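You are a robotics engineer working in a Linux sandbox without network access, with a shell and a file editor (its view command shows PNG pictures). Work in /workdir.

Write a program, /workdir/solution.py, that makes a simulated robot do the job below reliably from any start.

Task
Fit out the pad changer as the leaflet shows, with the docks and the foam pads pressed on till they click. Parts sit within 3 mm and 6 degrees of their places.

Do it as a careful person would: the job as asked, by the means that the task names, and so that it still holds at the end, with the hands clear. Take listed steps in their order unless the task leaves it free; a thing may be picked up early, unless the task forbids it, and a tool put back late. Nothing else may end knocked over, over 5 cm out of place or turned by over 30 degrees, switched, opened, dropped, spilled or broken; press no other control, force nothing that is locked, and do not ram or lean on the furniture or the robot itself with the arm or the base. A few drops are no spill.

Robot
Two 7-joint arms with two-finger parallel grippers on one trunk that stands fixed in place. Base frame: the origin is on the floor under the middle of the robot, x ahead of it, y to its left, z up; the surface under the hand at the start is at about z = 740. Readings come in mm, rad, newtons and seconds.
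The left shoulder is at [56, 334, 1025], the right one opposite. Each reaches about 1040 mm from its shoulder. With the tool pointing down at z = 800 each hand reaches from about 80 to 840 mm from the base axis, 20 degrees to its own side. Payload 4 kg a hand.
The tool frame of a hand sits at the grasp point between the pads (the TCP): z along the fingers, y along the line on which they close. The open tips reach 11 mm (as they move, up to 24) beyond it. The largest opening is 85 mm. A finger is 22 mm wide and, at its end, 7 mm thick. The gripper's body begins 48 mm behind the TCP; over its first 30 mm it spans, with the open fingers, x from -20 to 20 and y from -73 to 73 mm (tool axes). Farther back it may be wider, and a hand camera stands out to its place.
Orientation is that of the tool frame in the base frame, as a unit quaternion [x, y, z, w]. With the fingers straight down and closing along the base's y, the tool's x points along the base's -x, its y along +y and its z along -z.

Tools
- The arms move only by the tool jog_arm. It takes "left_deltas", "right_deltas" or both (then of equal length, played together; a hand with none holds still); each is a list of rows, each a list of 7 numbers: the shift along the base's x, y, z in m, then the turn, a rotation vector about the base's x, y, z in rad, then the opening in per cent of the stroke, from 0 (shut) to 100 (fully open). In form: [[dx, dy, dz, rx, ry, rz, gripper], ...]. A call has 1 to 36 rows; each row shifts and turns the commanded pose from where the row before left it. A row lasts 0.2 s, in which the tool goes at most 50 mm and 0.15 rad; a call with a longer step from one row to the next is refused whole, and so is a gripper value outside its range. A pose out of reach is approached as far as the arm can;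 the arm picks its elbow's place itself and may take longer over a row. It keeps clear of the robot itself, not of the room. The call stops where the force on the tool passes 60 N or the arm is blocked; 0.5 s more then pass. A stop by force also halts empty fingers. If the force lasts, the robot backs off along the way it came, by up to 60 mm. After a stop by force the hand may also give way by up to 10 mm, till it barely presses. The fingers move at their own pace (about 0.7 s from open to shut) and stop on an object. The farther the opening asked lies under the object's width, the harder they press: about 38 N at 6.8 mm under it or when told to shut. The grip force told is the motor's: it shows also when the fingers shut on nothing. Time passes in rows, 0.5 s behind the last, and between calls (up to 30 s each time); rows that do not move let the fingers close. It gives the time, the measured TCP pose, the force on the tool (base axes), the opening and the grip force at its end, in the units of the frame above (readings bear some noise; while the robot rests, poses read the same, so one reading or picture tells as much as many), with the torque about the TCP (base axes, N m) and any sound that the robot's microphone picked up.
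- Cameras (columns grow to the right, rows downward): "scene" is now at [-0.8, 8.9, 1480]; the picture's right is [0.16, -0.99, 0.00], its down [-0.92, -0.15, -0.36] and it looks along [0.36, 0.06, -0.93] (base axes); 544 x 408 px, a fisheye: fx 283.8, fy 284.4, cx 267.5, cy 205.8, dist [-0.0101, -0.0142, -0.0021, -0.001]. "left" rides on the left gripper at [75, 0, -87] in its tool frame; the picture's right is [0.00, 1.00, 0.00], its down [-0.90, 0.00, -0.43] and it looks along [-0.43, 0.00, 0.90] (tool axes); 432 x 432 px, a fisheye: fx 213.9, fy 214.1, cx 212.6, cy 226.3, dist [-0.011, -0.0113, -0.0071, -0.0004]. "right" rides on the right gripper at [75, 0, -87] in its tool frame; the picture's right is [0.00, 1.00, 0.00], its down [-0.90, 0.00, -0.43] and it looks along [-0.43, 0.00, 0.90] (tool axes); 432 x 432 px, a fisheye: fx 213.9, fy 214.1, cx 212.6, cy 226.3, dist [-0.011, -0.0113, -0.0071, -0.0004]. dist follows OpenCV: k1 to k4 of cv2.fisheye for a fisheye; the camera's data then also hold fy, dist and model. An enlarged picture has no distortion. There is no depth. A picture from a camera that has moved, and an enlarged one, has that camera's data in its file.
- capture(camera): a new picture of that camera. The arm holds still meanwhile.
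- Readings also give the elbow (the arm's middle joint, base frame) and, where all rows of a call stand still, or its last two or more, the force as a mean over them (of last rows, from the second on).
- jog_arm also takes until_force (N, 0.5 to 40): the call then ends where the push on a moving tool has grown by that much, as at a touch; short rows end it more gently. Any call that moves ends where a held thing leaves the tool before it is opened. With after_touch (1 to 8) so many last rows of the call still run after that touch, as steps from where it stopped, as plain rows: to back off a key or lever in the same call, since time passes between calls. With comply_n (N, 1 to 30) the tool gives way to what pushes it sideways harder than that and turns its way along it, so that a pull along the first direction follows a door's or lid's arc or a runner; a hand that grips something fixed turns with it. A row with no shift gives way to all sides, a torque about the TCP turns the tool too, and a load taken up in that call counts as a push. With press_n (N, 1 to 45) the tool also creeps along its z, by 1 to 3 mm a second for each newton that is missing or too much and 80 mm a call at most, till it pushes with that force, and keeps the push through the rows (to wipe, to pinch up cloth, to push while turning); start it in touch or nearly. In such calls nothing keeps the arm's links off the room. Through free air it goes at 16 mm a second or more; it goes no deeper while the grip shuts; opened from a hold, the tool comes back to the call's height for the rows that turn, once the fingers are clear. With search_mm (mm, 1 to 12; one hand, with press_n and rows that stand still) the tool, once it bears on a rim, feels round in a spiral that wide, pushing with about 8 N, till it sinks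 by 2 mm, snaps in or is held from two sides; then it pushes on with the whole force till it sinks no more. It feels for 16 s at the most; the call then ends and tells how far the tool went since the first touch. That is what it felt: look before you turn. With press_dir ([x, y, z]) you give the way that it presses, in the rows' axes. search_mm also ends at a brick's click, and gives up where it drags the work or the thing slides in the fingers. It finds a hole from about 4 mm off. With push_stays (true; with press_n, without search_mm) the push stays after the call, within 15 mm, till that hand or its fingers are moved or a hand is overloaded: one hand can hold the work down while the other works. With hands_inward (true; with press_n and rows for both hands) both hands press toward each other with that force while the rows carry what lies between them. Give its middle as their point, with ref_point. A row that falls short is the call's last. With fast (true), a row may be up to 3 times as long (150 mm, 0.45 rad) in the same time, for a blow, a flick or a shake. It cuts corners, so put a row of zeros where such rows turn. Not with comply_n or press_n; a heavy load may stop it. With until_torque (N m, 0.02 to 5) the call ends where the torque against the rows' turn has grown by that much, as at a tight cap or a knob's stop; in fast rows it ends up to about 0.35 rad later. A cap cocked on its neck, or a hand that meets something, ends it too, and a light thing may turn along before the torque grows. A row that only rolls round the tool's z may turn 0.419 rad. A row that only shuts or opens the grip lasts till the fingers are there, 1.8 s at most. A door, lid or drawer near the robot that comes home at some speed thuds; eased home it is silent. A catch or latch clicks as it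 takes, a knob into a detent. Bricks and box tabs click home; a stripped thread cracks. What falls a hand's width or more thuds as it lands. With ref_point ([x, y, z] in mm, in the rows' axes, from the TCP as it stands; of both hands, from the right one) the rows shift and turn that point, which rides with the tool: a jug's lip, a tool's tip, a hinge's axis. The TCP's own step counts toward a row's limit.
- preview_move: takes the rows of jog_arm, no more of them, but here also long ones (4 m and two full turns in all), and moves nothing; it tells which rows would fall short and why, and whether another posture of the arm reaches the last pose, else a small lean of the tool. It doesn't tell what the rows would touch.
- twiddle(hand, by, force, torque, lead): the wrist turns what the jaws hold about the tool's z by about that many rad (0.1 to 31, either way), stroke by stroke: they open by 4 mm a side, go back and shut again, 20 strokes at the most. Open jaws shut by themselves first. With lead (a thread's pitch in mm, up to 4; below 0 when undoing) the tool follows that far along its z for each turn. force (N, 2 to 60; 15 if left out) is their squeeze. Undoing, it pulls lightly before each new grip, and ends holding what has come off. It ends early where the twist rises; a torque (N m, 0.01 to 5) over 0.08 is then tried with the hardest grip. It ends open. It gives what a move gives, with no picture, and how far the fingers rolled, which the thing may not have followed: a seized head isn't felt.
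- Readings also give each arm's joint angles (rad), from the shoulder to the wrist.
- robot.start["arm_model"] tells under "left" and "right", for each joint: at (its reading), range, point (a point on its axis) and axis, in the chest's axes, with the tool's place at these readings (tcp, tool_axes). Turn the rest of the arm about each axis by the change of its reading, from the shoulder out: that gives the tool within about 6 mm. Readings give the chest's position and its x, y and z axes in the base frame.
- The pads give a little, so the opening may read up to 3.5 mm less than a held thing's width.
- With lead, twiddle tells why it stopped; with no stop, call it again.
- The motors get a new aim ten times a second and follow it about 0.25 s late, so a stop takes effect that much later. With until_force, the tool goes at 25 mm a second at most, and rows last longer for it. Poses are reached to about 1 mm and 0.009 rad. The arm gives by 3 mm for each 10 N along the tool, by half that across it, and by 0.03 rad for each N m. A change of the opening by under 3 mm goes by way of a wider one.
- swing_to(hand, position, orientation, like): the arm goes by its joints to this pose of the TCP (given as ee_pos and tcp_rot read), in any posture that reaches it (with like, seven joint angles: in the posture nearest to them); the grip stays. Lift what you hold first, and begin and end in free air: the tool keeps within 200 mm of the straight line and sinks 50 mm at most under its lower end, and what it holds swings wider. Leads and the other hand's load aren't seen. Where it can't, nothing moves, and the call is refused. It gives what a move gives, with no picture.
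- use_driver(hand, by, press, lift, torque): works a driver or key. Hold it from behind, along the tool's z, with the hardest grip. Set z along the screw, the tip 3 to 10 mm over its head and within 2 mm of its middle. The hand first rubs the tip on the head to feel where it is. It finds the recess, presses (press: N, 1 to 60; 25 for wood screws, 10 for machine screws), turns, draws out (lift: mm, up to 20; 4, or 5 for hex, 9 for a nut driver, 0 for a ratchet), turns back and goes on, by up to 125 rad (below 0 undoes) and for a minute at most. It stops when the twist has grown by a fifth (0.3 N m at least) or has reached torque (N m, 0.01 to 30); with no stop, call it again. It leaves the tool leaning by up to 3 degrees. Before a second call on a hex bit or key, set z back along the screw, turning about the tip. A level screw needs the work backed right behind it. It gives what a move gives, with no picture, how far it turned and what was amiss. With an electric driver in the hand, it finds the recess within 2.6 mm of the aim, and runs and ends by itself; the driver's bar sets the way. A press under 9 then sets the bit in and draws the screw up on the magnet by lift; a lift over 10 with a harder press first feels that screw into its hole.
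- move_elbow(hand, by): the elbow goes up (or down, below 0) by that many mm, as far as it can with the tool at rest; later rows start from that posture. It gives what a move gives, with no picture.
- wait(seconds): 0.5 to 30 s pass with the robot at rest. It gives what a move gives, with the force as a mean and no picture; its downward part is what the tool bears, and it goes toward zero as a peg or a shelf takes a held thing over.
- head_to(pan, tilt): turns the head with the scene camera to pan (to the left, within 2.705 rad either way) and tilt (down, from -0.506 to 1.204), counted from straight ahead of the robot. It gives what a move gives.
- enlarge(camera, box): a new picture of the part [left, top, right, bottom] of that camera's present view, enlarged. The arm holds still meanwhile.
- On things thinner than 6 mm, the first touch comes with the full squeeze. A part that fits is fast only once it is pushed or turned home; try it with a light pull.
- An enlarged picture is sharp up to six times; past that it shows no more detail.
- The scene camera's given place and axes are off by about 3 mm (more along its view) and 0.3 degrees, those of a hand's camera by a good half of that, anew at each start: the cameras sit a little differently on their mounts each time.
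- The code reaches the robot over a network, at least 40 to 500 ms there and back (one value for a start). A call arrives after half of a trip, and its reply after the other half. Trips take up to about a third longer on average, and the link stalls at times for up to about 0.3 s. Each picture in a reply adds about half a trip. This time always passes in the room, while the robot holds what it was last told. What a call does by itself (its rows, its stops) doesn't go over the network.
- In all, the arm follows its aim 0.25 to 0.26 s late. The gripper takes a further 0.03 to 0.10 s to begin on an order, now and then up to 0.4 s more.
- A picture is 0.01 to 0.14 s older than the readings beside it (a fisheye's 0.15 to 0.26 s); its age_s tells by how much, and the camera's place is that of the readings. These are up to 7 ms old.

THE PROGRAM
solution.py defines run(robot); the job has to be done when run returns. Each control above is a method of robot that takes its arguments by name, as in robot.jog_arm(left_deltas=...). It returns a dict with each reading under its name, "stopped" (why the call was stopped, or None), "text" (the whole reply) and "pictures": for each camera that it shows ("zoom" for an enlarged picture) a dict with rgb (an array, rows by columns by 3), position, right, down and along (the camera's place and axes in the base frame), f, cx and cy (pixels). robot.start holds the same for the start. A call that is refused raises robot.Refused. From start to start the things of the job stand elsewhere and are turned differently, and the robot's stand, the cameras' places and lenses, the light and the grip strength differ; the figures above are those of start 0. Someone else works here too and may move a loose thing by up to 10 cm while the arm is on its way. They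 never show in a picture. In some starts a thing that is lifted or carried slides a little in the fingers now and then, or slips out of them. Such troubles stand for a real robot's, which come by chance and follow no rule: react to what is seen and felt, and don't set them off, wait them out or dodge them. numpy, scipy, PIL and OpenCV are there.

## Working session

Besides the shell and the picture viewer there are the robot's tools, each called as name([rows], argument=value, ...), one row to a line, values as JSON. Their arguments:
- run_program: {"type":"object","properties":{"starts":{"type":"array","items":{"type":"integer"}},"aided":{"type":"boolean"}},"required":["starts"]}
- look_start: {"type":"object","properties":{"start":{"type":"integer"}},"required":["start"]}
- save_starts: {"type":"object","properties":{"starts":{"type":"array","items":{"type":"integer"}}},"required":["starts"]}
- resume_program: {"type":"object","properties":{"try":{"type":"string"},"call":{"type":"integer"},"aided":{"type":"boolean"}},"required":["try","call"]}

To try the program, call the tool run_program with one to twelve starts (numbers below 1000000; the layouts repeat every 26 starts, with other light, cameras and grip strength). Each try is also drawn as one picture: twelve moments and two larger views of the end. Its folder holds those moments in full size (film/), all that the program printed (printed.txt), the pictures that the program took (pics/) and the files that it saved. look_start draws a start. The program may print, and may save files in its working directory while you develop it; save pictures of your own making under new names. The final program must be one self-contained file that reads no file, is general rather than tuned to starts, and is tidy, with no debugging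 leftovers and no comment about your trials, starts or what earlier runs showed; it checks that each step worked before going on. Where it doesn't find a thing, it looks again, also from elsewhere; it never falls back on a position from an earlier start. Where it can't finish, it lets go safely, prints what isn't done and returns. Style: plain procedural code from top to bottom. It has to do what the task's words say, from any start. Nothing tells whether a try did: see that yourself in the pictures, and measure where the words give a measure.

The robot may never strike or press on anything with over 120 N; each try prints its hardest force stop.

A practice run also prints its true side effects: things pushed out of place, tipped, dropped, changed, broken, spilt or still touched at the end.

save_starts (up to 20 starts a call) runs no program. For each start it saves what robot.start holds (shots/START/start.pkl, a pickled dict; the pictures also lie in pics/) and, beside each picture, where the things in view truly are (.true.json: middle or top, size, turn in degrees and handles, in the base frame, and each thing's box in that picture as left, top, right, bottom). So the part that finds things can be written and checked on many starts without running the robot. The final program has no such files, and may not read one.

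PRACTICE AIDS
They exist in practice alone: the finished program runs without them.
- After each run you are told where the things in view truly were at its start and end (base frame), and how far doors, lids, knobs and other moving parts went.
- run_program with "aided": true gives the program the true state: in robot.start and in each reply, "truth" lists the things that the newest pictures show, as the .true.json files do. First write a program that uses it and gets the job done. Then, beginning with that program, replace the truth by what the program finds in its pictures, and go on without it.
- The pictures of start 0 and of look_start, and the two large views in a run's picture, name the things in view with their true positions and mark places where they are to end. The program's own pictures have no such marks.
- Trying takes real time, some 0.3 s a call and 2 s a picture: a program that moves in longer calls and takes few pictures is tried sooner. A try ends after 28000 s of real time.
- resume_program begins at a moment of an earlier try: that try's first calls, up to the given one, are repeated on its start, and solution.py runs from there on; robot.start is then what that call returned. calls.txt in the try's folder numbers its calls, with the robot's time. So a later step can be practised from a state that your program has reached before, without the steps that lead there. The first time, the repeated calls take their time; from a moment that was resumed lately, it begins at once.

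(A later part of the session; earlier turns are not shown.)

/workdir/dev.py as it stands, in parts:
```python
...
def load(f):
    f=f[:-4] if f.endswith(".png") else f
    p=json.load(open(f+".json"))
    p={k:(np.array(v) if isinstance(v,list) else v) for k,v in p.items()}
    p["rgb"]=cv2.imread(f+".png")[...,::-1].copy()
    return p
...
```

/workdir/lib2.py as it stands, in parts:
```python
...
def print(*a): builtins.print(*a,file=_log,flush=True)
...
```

View /workdir/v/a.png

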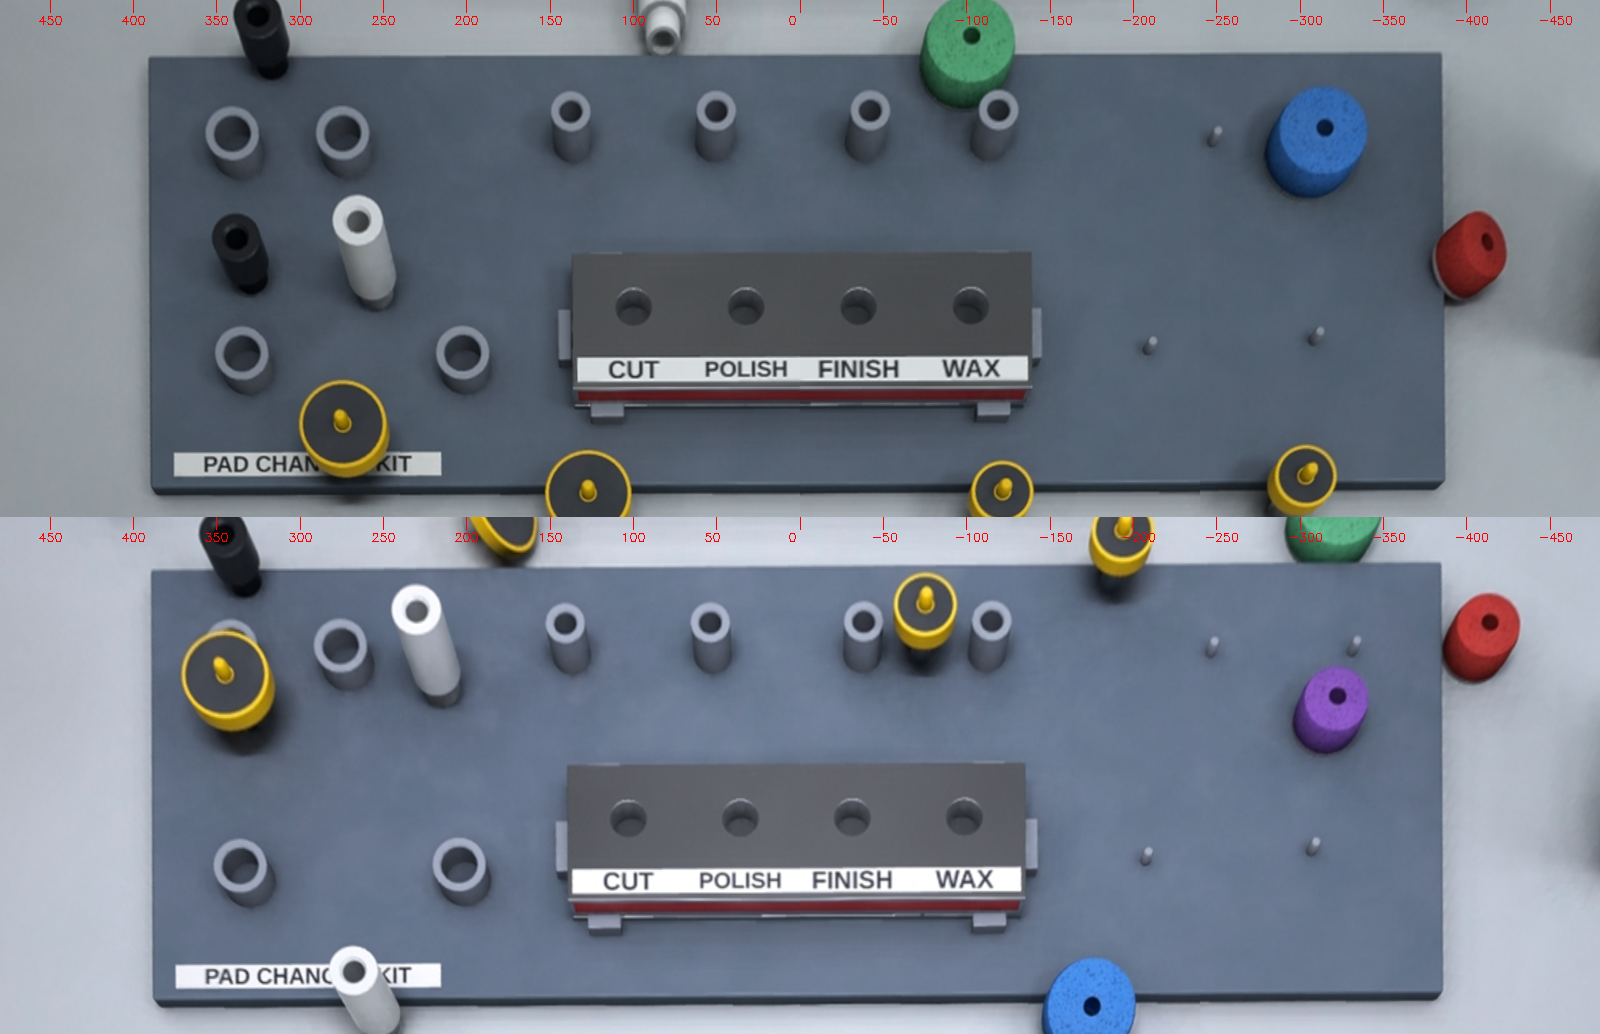

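```bash
mkdir -p /workdir/src; cd /workdir; cat > src/a_model.py <<'EOF'
"""Fit out the pad changer: docks into the base, backing plates into the docks, pads on top.

Every part is a body of revolution, so its pose is a middle and an axis (pointing to its top).
Poses come from fitting the part's outline to the edges in enlarged pictures. Lengths are in mm.
"""
import cv2
import numpy as np
from scipy.spatial.transform import Rotation

cv2.setNumThreads(1)
UP = np.array([0.0, 0.0, 1.0])


# ---------------------------------------------------------------- the kit

def shape(outer, bore, rims, skin, grip):
    """Describe a part by (radius, height) pairs, with heights counted from its lower end.

    outer, bore: the profile; rims: circles that show as edges, with a weight;
    skin: circles that have (1) or lack (0) the part's colour; grip: the band the fingers may hold.
    """
    outer, bore = np.array(outer, float), np.array(bore, float)
    height = outer[-1, 1]
    levels = np.arange(-1, round(height * 5) + 2) / 5
    solid = np.where((levels > 0.1) & (levels < height - 0.1), 1, 0)
    walls = [(a, b) for a, b in zip(outer, outer[1:]) if b[1] - a[1] > 2]

    def circles(rows, spacing):
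        out = []
        for r, z, value in rows:
            n = max(12, round(2 * np.pi * r / spacing))
            t = (np.arange(n) + 0.5) * 2 * np.pi / n
            out.append(np.stack([r * np.cos(t), r * np.sin(t), z + 0 * t, -np.sin(t), np.cos(t), 0 * t,
                                 value + 0 * t, 2 * np.pi * r / n + 0 * t], 1))
        return np.vstack(out)

    slices = [(np.interp(z, outer[:, 1], outer[:, 0]), z, 0) for z in np.linspace(0, height, round(height / 4) + 1)]
    slices += [(r, z, 0) for r, z in outer] + [(outer[:, 0].max() / 2, grip[1], 0)]
    return dict(height=height, radius=outer[:, 0].max(), walls=walls, grip=np.array(grip) - height / 2,
                outside=np.interp(levels, outer[:, 1], outer[:, 0]) * solid,
                inside=np.interp(levels, bore[:, 1], bore[:, 0]),
                rims=circles(rims, 1.8), skin=circles(skin, 4), hull=circles(slices, 5)[:, :3])


def dock(height):
    return shape(outer=[(9.3, 0), (10.2, 0.9), (10.2, 11.9), (14, 12), (14, height)],
                 bore=[(6.5, 0), (6.5, height - 1.5), (8, height)],
                 rims=[(10.2, 0.5, 1), (6.5, 0, 1), (14, 12, 1), (14, height, 1), (6.5, height - 1.5, 0.7), (8, height, 0.3)],
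                 skin=[(8.4, 0, 1), (10.2, 6, 1), (12.3, 11.9, 1), (14, 16, 1), (14, height - 4, 1), (11, height, 1)],
                 grip=(12, height))


def plate(r):
    return shape(outer=[(5, 0), (6, 1), (6, 19.9), (11, 20), (r, 24), (r, 33), (r - 1.7, 34), (4, 34.1), (4, 39), (2.5, 42)],
                 bore=[(-1, 0), (-1, 42)],
                 rims=[(5.5, 0.5, 1), (r, 24, 1), (r - 0.2, 33, 0.6), (r - 1.7, 34, 1), (5, 34, 1), (3.2, 41, 0.6)],
                 skin=[(6, 8, 0), (r / 2 + 5.5, 22, 1), (r, 26, 1), (r, 30, 1), (r / 2 + 2, 34.1, 0), (4, 37, 1)],
                 grip=(24, 33))


def pad(r):
    return shape(outer=[(r - 0.5, 0), (r - 0.5, 1.9), (r, 2), (r, 20)], bore=[(5, 0), (5, 20)],
                 rims=[(r - 0.5, 0, 0.5), (5, 0, 1), (r, 2, 1), (r, 20, 1), (5, 20, 1)],
                 skin=[(r / 2 + 3, 0, 0), (r, 7, 1), (r, 15, 1), (r / 2 + 3, 20, 1)],
                 grip=(2, 20))


SHAPES = {"short dock": dock(30), "tall dock": dock(52), "large plate": plate(25), "small plate": plate(18),
          "blue pad": pad(27), "green pad": pad(27), "red pad": pad(20), "purple pad": pad(20)}
# Hue (degrees), its tolerance and the least saturation of the coloured parts.
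HUES = {"large plate": (47, 16, 0.45), "small plate": (47, 16, 0.45), "blue pad": (212, 18, 0.5),
        "green pad": (140, 30, 0.3), "red pad": (2, 18, 0.45), "purple pad": (277, 24, 0.3)}

# The kit board, in a frame at the middle of the base's top face: x away from the label, y to the left.
BOARD_X, BOARD_Y, BOARD_Z, TABLE_Z = (-85, 175), 390, -18, -28
BASE_X, BASE_Y = 40, 135
HOLES = np.array([[8, 99, 0], [8, 33, 0], [8, -33, 0], [8, -99, 0]], float)
HOLE_RADIUS = 10.6
# Holders on the board: x, y, radius, height.
HOLDERS = [(115, 135, 11.5, 22), (115, 49, 11.5, 22), (115, -40, 11.5, 22), (115, -114, 11.5, 22),
           (114, 335, 15.5, 10), (114, 271, 15.5, 10), (-17, 329, 15.5, 10), (-17, 200, 15.5, 10),
           (117, -248, 3.5, 8), (117, -333, 3.5, 8), (-9, -209, 3.5, 8), (-7, -309, 3.5, 8)]


def unit(v):
    return v / (np.linalg.norm(v, axis=-1, keepdims=True) + 1e-12)


def turned(rotvec):
    return Rotation.from_rotvec(rotvec).as_matrix()


def angle(a, b):
    return np.degrees(np.arccos(np.clip(a @ b, -1, 1)))


def frame_about(axis, toward):
    """Columns x, y, z with z along the axis and x as near to `toward` as it can be."""
    x = unit(toward - (toward @ axis) * axis + [1e-7, 2e-7, 3e-7])
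    x = unit(x - (x @ axis) * axis)
    return np.stack([x, np.cross(axis, x), axis], 1)


def surface(kind, middle, axis):
    """Points all over a part."""
    form = SHAPES[kind]
    return middle + (form["hull"] - UP * form["height"] / 2) @ frame_about(axis, np.ones(3)).T


def outline(kind, middle, axis, eye, layer="rims"):
    """The points of a part's edges (or skin) seen from an eye: places, directions, values, lengths."""
    form = SHAPES[kind]
    foot = middle - axis * form["height"] / 2
    frame = frame_about(axis, eye - foot)
    local_eye = (eye - foot) @ frame
    rows = [form[layer]]
    for (r0, z0), (r1, z1) in form["walls"] if layer == "rims" else []:
        cos = (r0 + (r1 - r0) * (local_eye[2] - z0) / (z1 - z0)) / (local_eye[0] + 1e-6)
        if abs(cos) < 0.97:
            length = np.hypot(r1 - r0, z1 - z0)
            n = round(length / 1.8)
            share = (np.arange(n)[:, None] + 0.5) / n
            for sin in (np.sqrt(1 - cos ** 2), -np.sqrt(1 - cos ** 2)):
                run = np.array([(r1 - r0) * cos, (r1 - r0) * sin, z1 - z0])
                rows.append(np.hstack([[r0 * cos, r0 * sin, z0] + share * run,
                                       np.tile([*run / length, 1, length / n], (n, 1))]))
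    rows = np.vstack(rows)
    ahead = np.array([0.8, 1.6, 2.8, 4.5, 7, 10, 13, 16, 20, 24, 28, 33, 38, 44])
    probes = rows[:, None, :3] + ahead[:, None] * unit(local_eye - rows[:, :3])[:, None]
    level = np.clip(np.round(probes[..., 2] * 5).astype(int) + 1, 0, len(form["outside"]) - 1)
    radius = np.hypot(probes[..., 0], probes[..., 1])
    rows = rows[~((radius < form["outside"][level] - 0.1) & (radius > form["inside"][level] + 0.1)).any(1)]
    return foot + rows[:, :3] @ frame.T, rows[:, 3:6] @ frame.T, rows[:, 6], rows[:, 7]


def board_outline():
    """The edges of the base and the board that show from above: places and directions."""
    rows = []

    def box(x0, x1, y, z, spacing):
        corners = np.array([[x0, -y, z], [x1, -y, z], [x1, y, z], [x0, y, z], [x0, -y, z]], float)
        for a, b in zip(corners, corners[1:]):
            n = round(np.linalg.norm(b - a) / spacing)
            rows.extend([*(a + (b - a) * (i + 0.5) / n), *unit(b - a)] for i in range(n))

    def circle(x, y, z, r):
        rows.extend([x + r * np.cos(t), y + r * np.sin(t), z, -np.sin(t), np.cos(t), 0]
                    for t in np.arange(24) * np.pi / 12)

    box(-BASE_X, BASE_X, BASE_Y, 0, 5)
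    box(-37, -22.5, 133, 0, 5)
    box(*BOARD_X, BOARD_Y, BOARD_Z, 10)
    for x, y, z in HOLES:
        circle(x, y, z, HOLE_RADIUS)
    for x, y, r, height in HOLDERS[:8]:
        circle(x, y, BOARD_Z + height, r)
        circle(x, y, BOARD_Z + height, r - 4.5)
    return np.array(rows)[:, :3], np.array(rows)[:, 3:]
EOF
cat > src/b_vision.py <<'EOF'


# ---------------------------------------------------------------- pictures

def make_view(picture, fix):
    """Prepare an enlarged picture; fix is the camera's own error (shift and turn, in its axes)."""
    tone = cv2.GaussianBlur(16 * np.sqrt(picture["rgb"].astype(np.float32) + 6), (0, 0), 0.8)
    view = dict(rgb=picture["rgb"], tone=tone, f=picture["f"], centre=np.array([picture["cx"], picture["cy"]]),
                told_eye=np.array(picture["position"], float), fingers=None,
                told_axes=np.stack([picture[k] for k in ("right", "down", "along")], 1),
                dx=cv2.Scharr(tone, -1, 1, 0) / 32, dy=cv2.Scharr(tone, -1, 0, 1) / 32)
    return correct(view, fix)


def correct(view, fix):
    view["eye"] = view["told_eye"] + view["told_axes"] @ fix[:3]
    view["axes"] = view["told_axes"] @ turned(fix[3:])
    return view


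def project(view, points):
    q = (points - view["eye"]) @ view["axes"]
    return q[..., :2] / np.maximum(q[..., 2:], 1) * view["f"] + view["centre"]


def sample(image, pixels):
    pixels = pixels.astype(np.float32)
    return cv2.remap(image, pixels[..., 0], pixels[..., 1], cv2.INTER_LINEAR, borderMode=cv2.BORDER_REPLICATE)


def in_sight(view, points):
    """Which points lie inside the picture and are not hidden by the hand's own fingers."""
    pixels = project(view, points)
    seen = ((pixels > 2) & (pixels < np.array(view["rgb"].shape[1::-1]) - 3)).all(-1)
    if view["fingers"]:
        tcp, rotation, boxes = view["fingers"]
        start = (view["eye"] - tcp) @ rotation
        ray = (points - view["eye"]) @ rotation + 1e-9
        cuts = (boxes[:, :, None] - start) / ray
        enter, leave = cuts.min(1).max(-1), cuts.max(1).min(-1)
        seen &= ~((enter < leave) & (enter < 1) & (leave > 0)).any(0)
    return seen


def colour_match(rgb, kind):
    """How well each pixel has the part's colour, from 0 to 1."""
    hue, saturation, value = np.moveaxis(cv2.cvtColor(rgb.astype(np.float32), cv2.COLOR_RGB2HSV), -1, 0)
    if kind == "short dock":
        return np.clip((85 - value) / 30, 0, 1) * np.clip((26 - saturation * value) / 10, 0, 1)
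    if kind == "tall dock":
        return np.clip((value - 60) / 40, 0, 1) * np.clip((0.36 - saturation) / 0.1, 0, 1)
    middle, spread, least = HUES[kind]
    off = abs((hue - middle + 180) % 360 - 180)
    return np.clip((spread - off) / 5, 0, 1) * np.clip((saturation - least) / 0.1, 0, 1) * np.clip(value / 15 - 1, 0, 1)


def match_edges(view, points, directions, sigma):
    """Seek an edge across each point, about sigma away at most.

    Gives the direction of the search, the distance to the edge, how well it fits, and the share of
    the point's length that the picture shows.
    """
    rays = points - view["eye"]
    across = np.cross(directions, unit(rays))
    shown = np.linalg.norm(across, axis=1) * in_sight(view, points)
    across = unit(across)
    pixels = project(view, points)
    tangent = unit(project(view, points + 0.1 * directions) - pixels)
    normal = tangent[:, ::-1] * [-1, 1]
    scale = ((project(view, points + across) - pixels) * normal).sum(1) + 1e-9
    width = max(sigma * np.median(abs(scale)), 1.0)
    steps = np.arange(-int(2 * width) - 4, int(2 * width) + 5)
    grid = pixels[:, None] + steps[:, None] * normal[:, None]
    dx, dy = sample(view["dx"], grid), sample(view["dy"], grid)
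    nx, ny = normal.astype(np.float32).T[:, :, None, None]
    strength = np.sqrt(((dx * nx + dy * ny) ** 2).sum(-1))
    slant = np.sqrt(((dy * nx - dx * ny) ** 2).sum(-1))
    nearby = cv2.dilate(strength, np.ones((1, 7), np.uint8))
    fit = strength ** 2 / (strength ** 2 + 4 + 6 * slant ** 2) * np.minimum(1, 2 * strength / (nearby + 1e-6))
    before, here, after = strength[:, :-2], strength[:, 1:-1], strength[:, 2:]
    peak = (here >= before) & (here > after)
    offset = steps[1:-1] + np.where(peak, (after - before) / (4 * here - 2 * before - 2 * after + 1e-6), 0)
    fit = fit[:, 1:-1] * peak * np.exp(-0.5 * (offset / width) ** 2)
    best = np.arange(len(points)), fit.argmax(1)
    return across, offset[best] / scale, fit[best], shown


def pixel_weight(view, place):
    """The weight of one edge point: the inverse square of its expected error."""
    return 1 / (0.3 ** 2 + (np.linalg.norm(place - view["eye"]) / view["f"]) ** 2)


def score_part(kind, middle, axis, view):
    """How well a pose explains a picture, from 0 to 1."""
    points, directions, weights, lengths = outline(kind, middle, axis, view["eye"])
    _, _, fit, shown = match_edges(view, points, directions, 0.5)
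    weights = weights * lengths
    edges = (fit * shown * weights).sum() / max((shown * weights).sum(), 0.55 * weights.sum())
    points, _, coloured, _ = outline(kind, middle, axis, view["eye"], "skin")
    seen = in_sight(view, points)
    if not (seen & (coloured == 1)).any():
        return 0.0
    match = colour_match(sample(view["rgb"], project(view, points)[None]), kind)[0]
    wrong = abs(match - coloured)
    return edges * min(1.0, 1.15 - wrong[seen].mean()) * min(1.0, 1.5 - 1.5 * wrong[seen & (coloured == 1)].mean())


def fit_part(kind, middle, axis, views, prior=None, sigmas=(2.5, 1.8, 1.2, 0.8, 0.5, 0.4)):
    """Move a pose onto the edges in the views. prior(middle, axis) gives extra (row, value) equations."""
    for sigma in sigmas:
        matrix, vector = np.diag([0.02] * 3 + [30.0] * 3), np.zeros(6)
        for view in views:
            points, directions, weights, _ = outline(kind, middle, axis, view["eye"])
            across, miss, fit, shown = match_edges(view, points, directions, sigma)
            slope = np.hstack([across, np.cross(points - middle, across)])
            weights = weights * fit * shown * pixel_weight(view, middle) * 0.2
            matrix += slope.T * weights @ slope
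            vector += slope.T @ (weights * miss)
        for row, value in prior(middle, axis) if prior else []:
            matrix += np.outer(row, row)
            vector += row * value
        step = np.linalg.solve(matrix, vector)
        middle, axis = middle + step[:3], turned(step[3:]) @ axis
    return dict(kind=kind, middle=middle, axis=axis, score=np.mean([score_part(kind, middle, axis, v) for v in views]))


def flatten(view, place, frame, half, step):
    """Redraw a picture on a plane through a place; gives its colours and the run of its edges."""
    u, v = (np.arange(-round(h / step), round(h / step) + 1) * step for h in half)
    grid = place + u[:, None, None] * frame[:, 0] + v[None, :, None] * frame[:, 1]
    pixels = project(view, grid)
    blur = 0.35 * step * view["f"] / np.linalg.norm(place - view["eye"])
    tone = sample(cv2.GaussianBlur(view["tone"], (0, 0), blur), pixels)
    du, dv = cv2.Scharr(tone, -1, 0, 1) / 32, cv2.Scharr(tone, -1, 1, 0) / 32
    energy = (du ** 2 + dv ** 2).sum(-1)
    runs = np.stack([(dv ** 2 - du ** 2).sum(-1), -2 * (du * dv).sum(-1)], -1)
    runs /= (0.7 * energy + 0.3 * cv2.dilate(energy, np.ones((3, 3))) + 12)[..., None]
    runs *= ((pixels > 0) & (pixels < view["rgb"].shape[1::-1])).all(-1)[..., None]
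    return grid, sample(view["rgb"], pixels), cv2.GaussianBlur(runs, (0, 0), 0.7)


def on_plane(view, place, frame, points):
    """Where points appear on that plane."""
    eye, rays = (view["eye"] - place) @ frame, (points - view["eye"]) @ frame
    return eye[:2] - rays[:, :2] * eye[2] / rays[:, 2:]


def stamp(template, spots, values, step):
    """Add values to a template whose middle is the plane's origin."""
    cells = np.round(spots / step).astype(int) + np.array(template.shape[:2]) // 2
    inside = ((cells >= 0) & (cells < template.shape[:2])).all(1)
    np.add.at(template, tuple(cells[inside].T), values[inside])


def stamp_edges(template, view, place, frame, points, directions, weights, step):
    spots = on_plane(view, place, frame, points)
    run = on_plane(view, place, frame, points + directions) - spots
    weights = weights * np.linalg.norm(run, axis=1)
    double = 2 * np.arctan2(run[:, 1], run[:, 0])
    values = np.stack([np.cos(double), np.sin(double)], 1) * weights[:, None] / (weights.sum() + 1e-9)
    stamp(template[..., :2], spots, values, step)


def sphere(count):
    """Directions spread evenly all round, with straight up and down among them."""
    z = np.linspace(1, -1, count)
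    t = np.arange(count) * np.pi * (3 - np.sqrt(5))
    return np.stack([np.sqrt(1 - z ** 2) * np.cos(t), np.sqrt(1 - z ** 2) * np.sin(t), z], 1)


def guesses(kind, view, place, half, axes, normal=None, spots=1, each=4):
    """Slide the part's outline over a picture, for each axis; gives the best poses at the best spots."""
    step = 1.3
    frame = frame_about(unit(view["eye"] - place) if normal is None else normal, np.array([1.0, 0, 0]))
    slant = abs(unit(view["eye"] - place) @ frame[:, 2])
    rim = round(np.hypot(SHAPES[kind]["radius"], SHAPES[kind]["height"] / 2) / slant / step) + 2
    grid, rgb, runs = flatten(view, place, frame, np.array(half) + rim * step, step)
    colour = colour_match(rgb, kind).astype(np.float32)
    area = cv2.blur(colour, (rim, rim))[rim:-rim, rim:-rim] > 0.12
    if not area.any():
        return []
    (u0, u1), (v0, v1) = ((k.min(), k.max() + 1) for k in np.nonzero(area))
    field = np.dstack([runs, colour - 0.5])[u0:u1 + 2 * rim, v0:v1 + 2 * rim]
    grid = grid[u0 + rim:u1 + rim, v0 + rim:v1 + rim]
    maps = []
    for axis in axes:
        template = np.zeros((2 * rim + 1, 2 * rim + 1, 3), np.float32)
        points, directions, weights, lengths = outline(kind, place, axis, view["eye"])
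        stamp_edges(template, view, place, frame, points, directions, weights * lengths * in_sight(view, points), step)
        points, _, coloured, _ = outline(kind, place, axis, view["eye"], "skin")
        stamp(template[..., 2], on_plane(view, place, frame, points), (coloured - 0.5) * 0.8 / max(len(points), 1), step)
        maps.append(cv2.matchTemplate(field, template, cv2.TM_CCORR))
    maps = np.array(maps)
    best, found = maps.max(0), []
    for _ in range(spots):
        u, v = np.unravel_index(best.argmax(), best.shape)
        if found and best[u, v] < 0.35:
            break
        near = slice(max(u - 8, 0), u + 9), slice(max(v - 8, 0), v + 9)
        local = maps[:, near[0], near[1]].reshape(len(axes), -1)
        peaks, poses = local.max(1), []
        for _ in range(each):
            k = peaks.argmax()
            poses.append((grid[near].reshape(-1, 3)[local[k].argmax()], axes[k]))
            peaks[axes @ axes[k] > 0.93] = -1
        found.append(poses)
        best[max(u - 14, 0):u + 15, max(v - 14, 0):v + 15] = -1
    return found


def best_fit(kind, poses, view, prior=None):
    rough = [fit_part(kind, middle, axis, [view], prior, (3, 2.2, 1.5, 1.0, 0.7)) for middle, axis in poses]
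    best = max(rough, key=lambda part: part["score"])
    return fit_part(kind, best["middle"], best["axis"], [view], prior, (1.0, 0.7, 0.5, 0.4))


def spot_board(view, place):
    """The board's rough pose (origin, heading) from a wide picture."""
    step, frame = 3.0, np.eye(3)
    grid, _, runs = flatten(view, place, frame, (520, 860), step)
    points, directions = board_outline()
    best = -1, None, None
    for heading in np.radians(np.arange(-30, 30.1, 1)):
        template = np.zeros((181, 301, 2), np.float32)
        turn = turned(UP * heading)
        stamp_edges(template, view, place, frame, place + points @ turn.T, directions @ turn.T, np.ones(len(points)), step)
        _, score, _, (v, u) = cv2.minMaxLoc(cv2.matchTemplate(runs, template, cv2.TM_CCORR))
        if score > best[0]:
            best = score, grid[u + 90, v + 150], heading
    return best[1:]


def fit_board(origin, heading, views, fix, board_slack, camera_slack, sigmas):
    """Fit the board's pose and one camera's error to its views, each within its slack.

    Gives origin, heading, the camera's error and the share of the edges that were found.
    """
    model, runs = board_outline()
    slack = np.concatenate([board_slack, camera_slack])
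    values = np.concatenate([origin, [heading], fix])
    expected = np.concatenate([origin, [heading], np.zeros(6)])
    for sigma in sigmas:
        matrix, vector = np.diag(1 / slack ** 2), (expected - values) / slack ** 2
        turn, hits, total = turned(UP * values[3]), 0, 1e-9
        points = values[:3] + model @ turn.T
        for view in views:
            correct(view, values[4:])
            across, miss, fit, shown = match_edges(view, points, runs @ turn.T, sigma)
            slope = np.hstack([across, np.cross(points - values[:3], across)[:, 2:], -across @ view["told_axes"],
                               -np.cross(points - view["eye"], across) @ view["told_axes"]])
            weights = fit * shown * pixel_weight(view, values[:3]) * 0.3
            matrix += slope.T * weights @ slope
            vector += slope.T @ (weights * miss)
            hits, total = hits + (fit * shown).sum(), total + shown.sum()
        values = values + np.linalg.solve(matrix, vector)
    for view in views:
        correct(view, values[4:])
    return values[:3], values[3], values[4:], hits / total
EOF
cat > t_cal.py <<'EOF'
import pickle,sys,time
exec(open('src/a_model.py').read()+open('src/b_vision.py').read())
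np.set_printoptions(precision=2,suppress=True,linewidth=200)
STARTS=(1,2,3,4,6,8,9,10)
def cal(D,known=False):
    B=np.array([t for t in D['truth'] if 'base' in t['name']][0]['centre'])+[0,0,9]
    out={}
    for h in('left','right','scene'):
        views=[make_view(p,np.zeros(6)) for p in (D['base'][h] if h!='scene' else D['head'])]
        k=known or h=='scene'
        o,hd,fix,sc=fit_board(B+(0 if k else np.array([2,-2,0])),0,views,np.zeros(6),np.array([1e-3,1e-3,1e-3,1e-5] if k else [10,10,3,.03]),np.array([2,2,3,.004,.004,.004] if h!='scene' else [3,3,6,.006,.006,.006]),(5,4,3,2,1.5,1,.7,.5,.4,.4))
        out[h]=(o-B,hd,fix,sc,views)
    return B,out
if __name__=="__main__":
    acc={}
    for s in STARTS:
        D=pickle.load(open(f'data/{s}.pkl','rb'))
        B,out=cal(D)
        for h,(e,hd,fix,sc,views) in out.items(): print(s,h,e,'%.3f'%np.degrees(hd),fix[:3],np.degrees(fix[3:]),'%.2f'%sc)
        B,out=cal(D,True)
        P,T=board_outline()
        for h in ('left','right'):
            for v in out[h][4]:
                a,m,f,sh=match_edges(v,P+B,T,1.0)
                acc.setdefault('a',[]).append(a);acc.setdefault('m',[]).append(m);acc.setdefault('w',[]).append(f*sh)
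    a,m,w=(np.array(acc[k]) for k in 'amw')
    # per feature offsets
    groups=[];i=0
    for name,(dx,dy,sp) in dict(base=(80,270,5),label=(14.5,266,5),board=(260,780,10)).items():
        for k,L in enumerate((dx,dy,dx,dy)):
            n=round(L/sp);groups.append((name+str(k),slice(i,i+n),'line'));i+=n
    for k in range(20): groups.append(('circ%d'%k,slice(i,i+24),'circ'));i+=24
    for name,sl,ty in groups:
        A=a[:,sl].reshape(-1,3);M=m[:,sl].ravel();W=w[:,sl].ravel()
        if ty=='circ':
            rad=np.tile(np.cross(T[sl],UP),(len(a),1)); A=np.hstack([A,(A*rad).sum(1,keepdims=True)])
        x=np.linalg.solve(A.T*W@A+np.eye(A.shape[1])*.5,A.T@(W*M))
        print(name,P[sl].mean(0),x,'n=%.0f'%W.sum(),'rms %.2f'%np.sqrt((W*(M-A@x)**2).sum()/(W.sum()+1e-9)))
EOF
time python3 t_cal.py
```

```text
1 left [ 0.38  0.22 -0.57] -0.175 [ 0.01 -1.4  -1.27] [0.02 0.02 0.03] 0.56
1 right [0.28 0.01 0.83] -0.070 [1.83 0.74 0.96] [-0.03 -0.06  0.01] 0.56
1 scene [ 0. -0.  0.] 0.000 [-4.15  3.11  1.88] [ 0.23  0.14 -0.53] 0.48
2 left [ 0.6  -0.18 -1.9 ] -0.065 [-0.24  0.39 -1.3 ] [-0.14  0.06  0.05] 0.52
2 right [ 0.02 -0.17 -0.19] -0.057 [-1.09 -2.13 -3.36] [ 0.08 -0.02  0.02] 0.54
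2 scene [ 0. -0.  0.] -0.000 [-0.3   0.78 -2.63] [ 0.13  0.15 -0.25] 0.45
3 left [-0.62  0.51  0.65] -0.131 [0.12 0.69 0.5 ] [-0.12 -0.11 -0.04] 0.53
3 right [-0.48  0.21  0.42] 0.035 [-0.34  0.98 -0.1 ] [-0.23  0.05  0.01] 0.54
3 scene [ 0. -0. -0.] -0.000 [-1.4   1.27 -5.63] [ 0.   -0.15 -0.22] 0.52
4 left [ 0.7   0.34 -1.14] -0.010 [ 0.97 -1.61 -0.46] [-0.09  0.08  0.02] 0.54
4 right [ 0.22  0.54 -0.81] 0.131 [-0.46  0.39 -1.64] [-0.25 -0.08 -0.02] 0.54
4 scene [ 0. -0. -0.] -0.000 [-0.6   0.96 -7.24] [-0.2   0.11 -0.28] 0.51
6 left [-0.07 -0.22  0.31] -0.257 [-0.88  1.29  2.11] [0.02 0.05 0.08] 0.53
6 right [-0.22 -0.32  0.1 ] -0.031 [ 0.61 -0.01  1.45] [-0.02 -0.01  0.03] 0.57
6 scene [ 0. -0.  0.] -0.000 [-0.6   3.95  5.41] [ 0.25 -0.02 -0.26] 0.47
8 left [ 0.36 -0.16 -2.08] 0.004 [ 0.39  0.3  -0.54] [-0.07 -0.06  0.04] 0.51
8 right [-0.11 -0.1  -0.46] -0.066 [0.39 1.69 0.76] [-0.09 -0.06 -0.  ] 0.55
8 scene [ 0. -0. -0.] -0.000 [-1.6  -0.16 -2.35] [-0.14 -0.11 -0.27] 0.50
9 left [-0.2  0.6 -0.8] -0.041 [ 1.57 -0.08  0.4 ] [-0.   -0.    0.01] 0.51
9 right [-0.31  0.3  -0.45] -0.132 [ 0.8   0.43 -2.25] [-0.15  0.01 -0.02] 0.55
9 scene [-0. -0.  0.] 0.000 [-3.25  0.47  2.65] [ 0.22  0.27 -0.29] 0.46
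10 left [-0.12  0.02 -0.35] -0.191 [ 0.05 -0.37  2.25] [ 0.01 -0.2  -0.1 ] 0.53
10 right [ 0.36 -0.02 -0.66] -0.169 [ 1.33 -0.77 -2.06] [-0.12 -0.11 -0.16] 0.52
10 scene [ 0. -0.  0.] -0.000 [-0.73  1.99 -1.02] [ 0.07 -0.11 -0.47] 0.52
base0 [   0. -135.    0.] [0.   0.01 0.42] n=561 rms 0.46
base1 [40.  0.  0.] [-0.22  0.    0.47] n=2055 rms 0.32
base2 [  0. 135.   0.] [ 0.    0.47 -0.42] n=452 rms 0.57
base3 [-40.   0.   0.] [-0.08  0.   -1.01] n=2151 rms 0.34
label0 [ -29.75 -133.      0.  ] [0.   1.15 2.91] n=62 rms 0.64
label1 [-22.5   0.    0. ] [0.07 0.   2.54] n=1412 rms 0.66
label2 [-29.75 133.     0.  ] [ 0.   -0.13  1.14] n=80 rms 0.45
label3 [-37.  -0.   0.] [ 0.67  0.   -0.25] n=894 rms 0.78
board0 [  45. -390.  -18.] [ 0.   -0.09  0.16] n=1 rms 0.11
board1 [175.   0. -18.] [ 0.28  0.   -0.57] n=1462 rms 0.33
board2 [ 45. 390. -18.] [0. 0. 0.] n=0 rms 0.00
board3 [-85.   0. -18.] [-0.42  0.   -1.3 ] n=1407 rms 0.37
circ0 [ 8. 99.  0.] [-0.12  0.32 -0.77  0.11] n=799 rms 0.47
circ1 [ 8. 33.  0.] [-0.05  0.16 -1.29  0.16] n=791 rms 0.51
circ2 [  8. -33.   0.] [-0.03 -0.02 -1.23  0.15] n=810 rms 0.48
circ3 [  8. -99.   0.] [-0.17 -0.03 -0.3  -0.01] n=853 rms 0.45
circ4 [115. 135.   4.] [-0.08  0.01  0.04 -0.11] n=198 rms 0.78
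circ5 [115. 135.   4.] [ 0.97  0.34 -0.48  0.42] n=223 rms 0.64
circ6 [115.  49.   4.] [-0.18 -0.01  0.01  0.04] n=274 rms 0.81
circ7 [115.  49.   4.] [0.59 0.14 0.07 0.3 ] n=288 rms 0.71
circ8 [115. -40.   4.] [-0.25 -0.07 -0.03  0.01] n=264 rms 0.83
circ9 [115. -40.   4.] [ 0.74 -0.01  0.08  0.47] n=300 rms 0.68
circ10 [ 115. -114.    4.] [-0.12 -0.06 -0.   -0.04] n=184 rms 0.79
circ11 [ 115. -114.    4.] [ 0.78 -0.21 -0.1   0.35] n=190 rms 0.72
circ12 [114. 335.  -8.] [ 0.31 -0.05  0.22  0.4 ] n=1 rms 1.15
circ13 [114. 335.  -8.] [0.6  0.18 0.79 0.02] n=4 rms 0.48
circ14 [114. 271.  -8.] [-0.09 -0.13  0.75 -0.67] n=42 rms 1.02
circ15 [114. 271.  -8.] [0.64 0.56 0.49 0.92] n=70 rms 0.73
circ16 [-17. 329.  -8.] [0. 0. 0. 0.] n=0 rms 0.00
circ17 [-17. 329.  -8.] [0. 0. 0. 0.] n=0 rms 0.00
circ18 [-17. 200.  -8.] [-0.05 -0.33  0.52 -0.4 ] n=215 rms 0.91
circ19 [-17. 200.  -8.] [ 0.07 -0.47  0.85  0.63] n=247 rms 0.78
real	0m10.386s
user	0m9.788s
sys	0m0.488s
```

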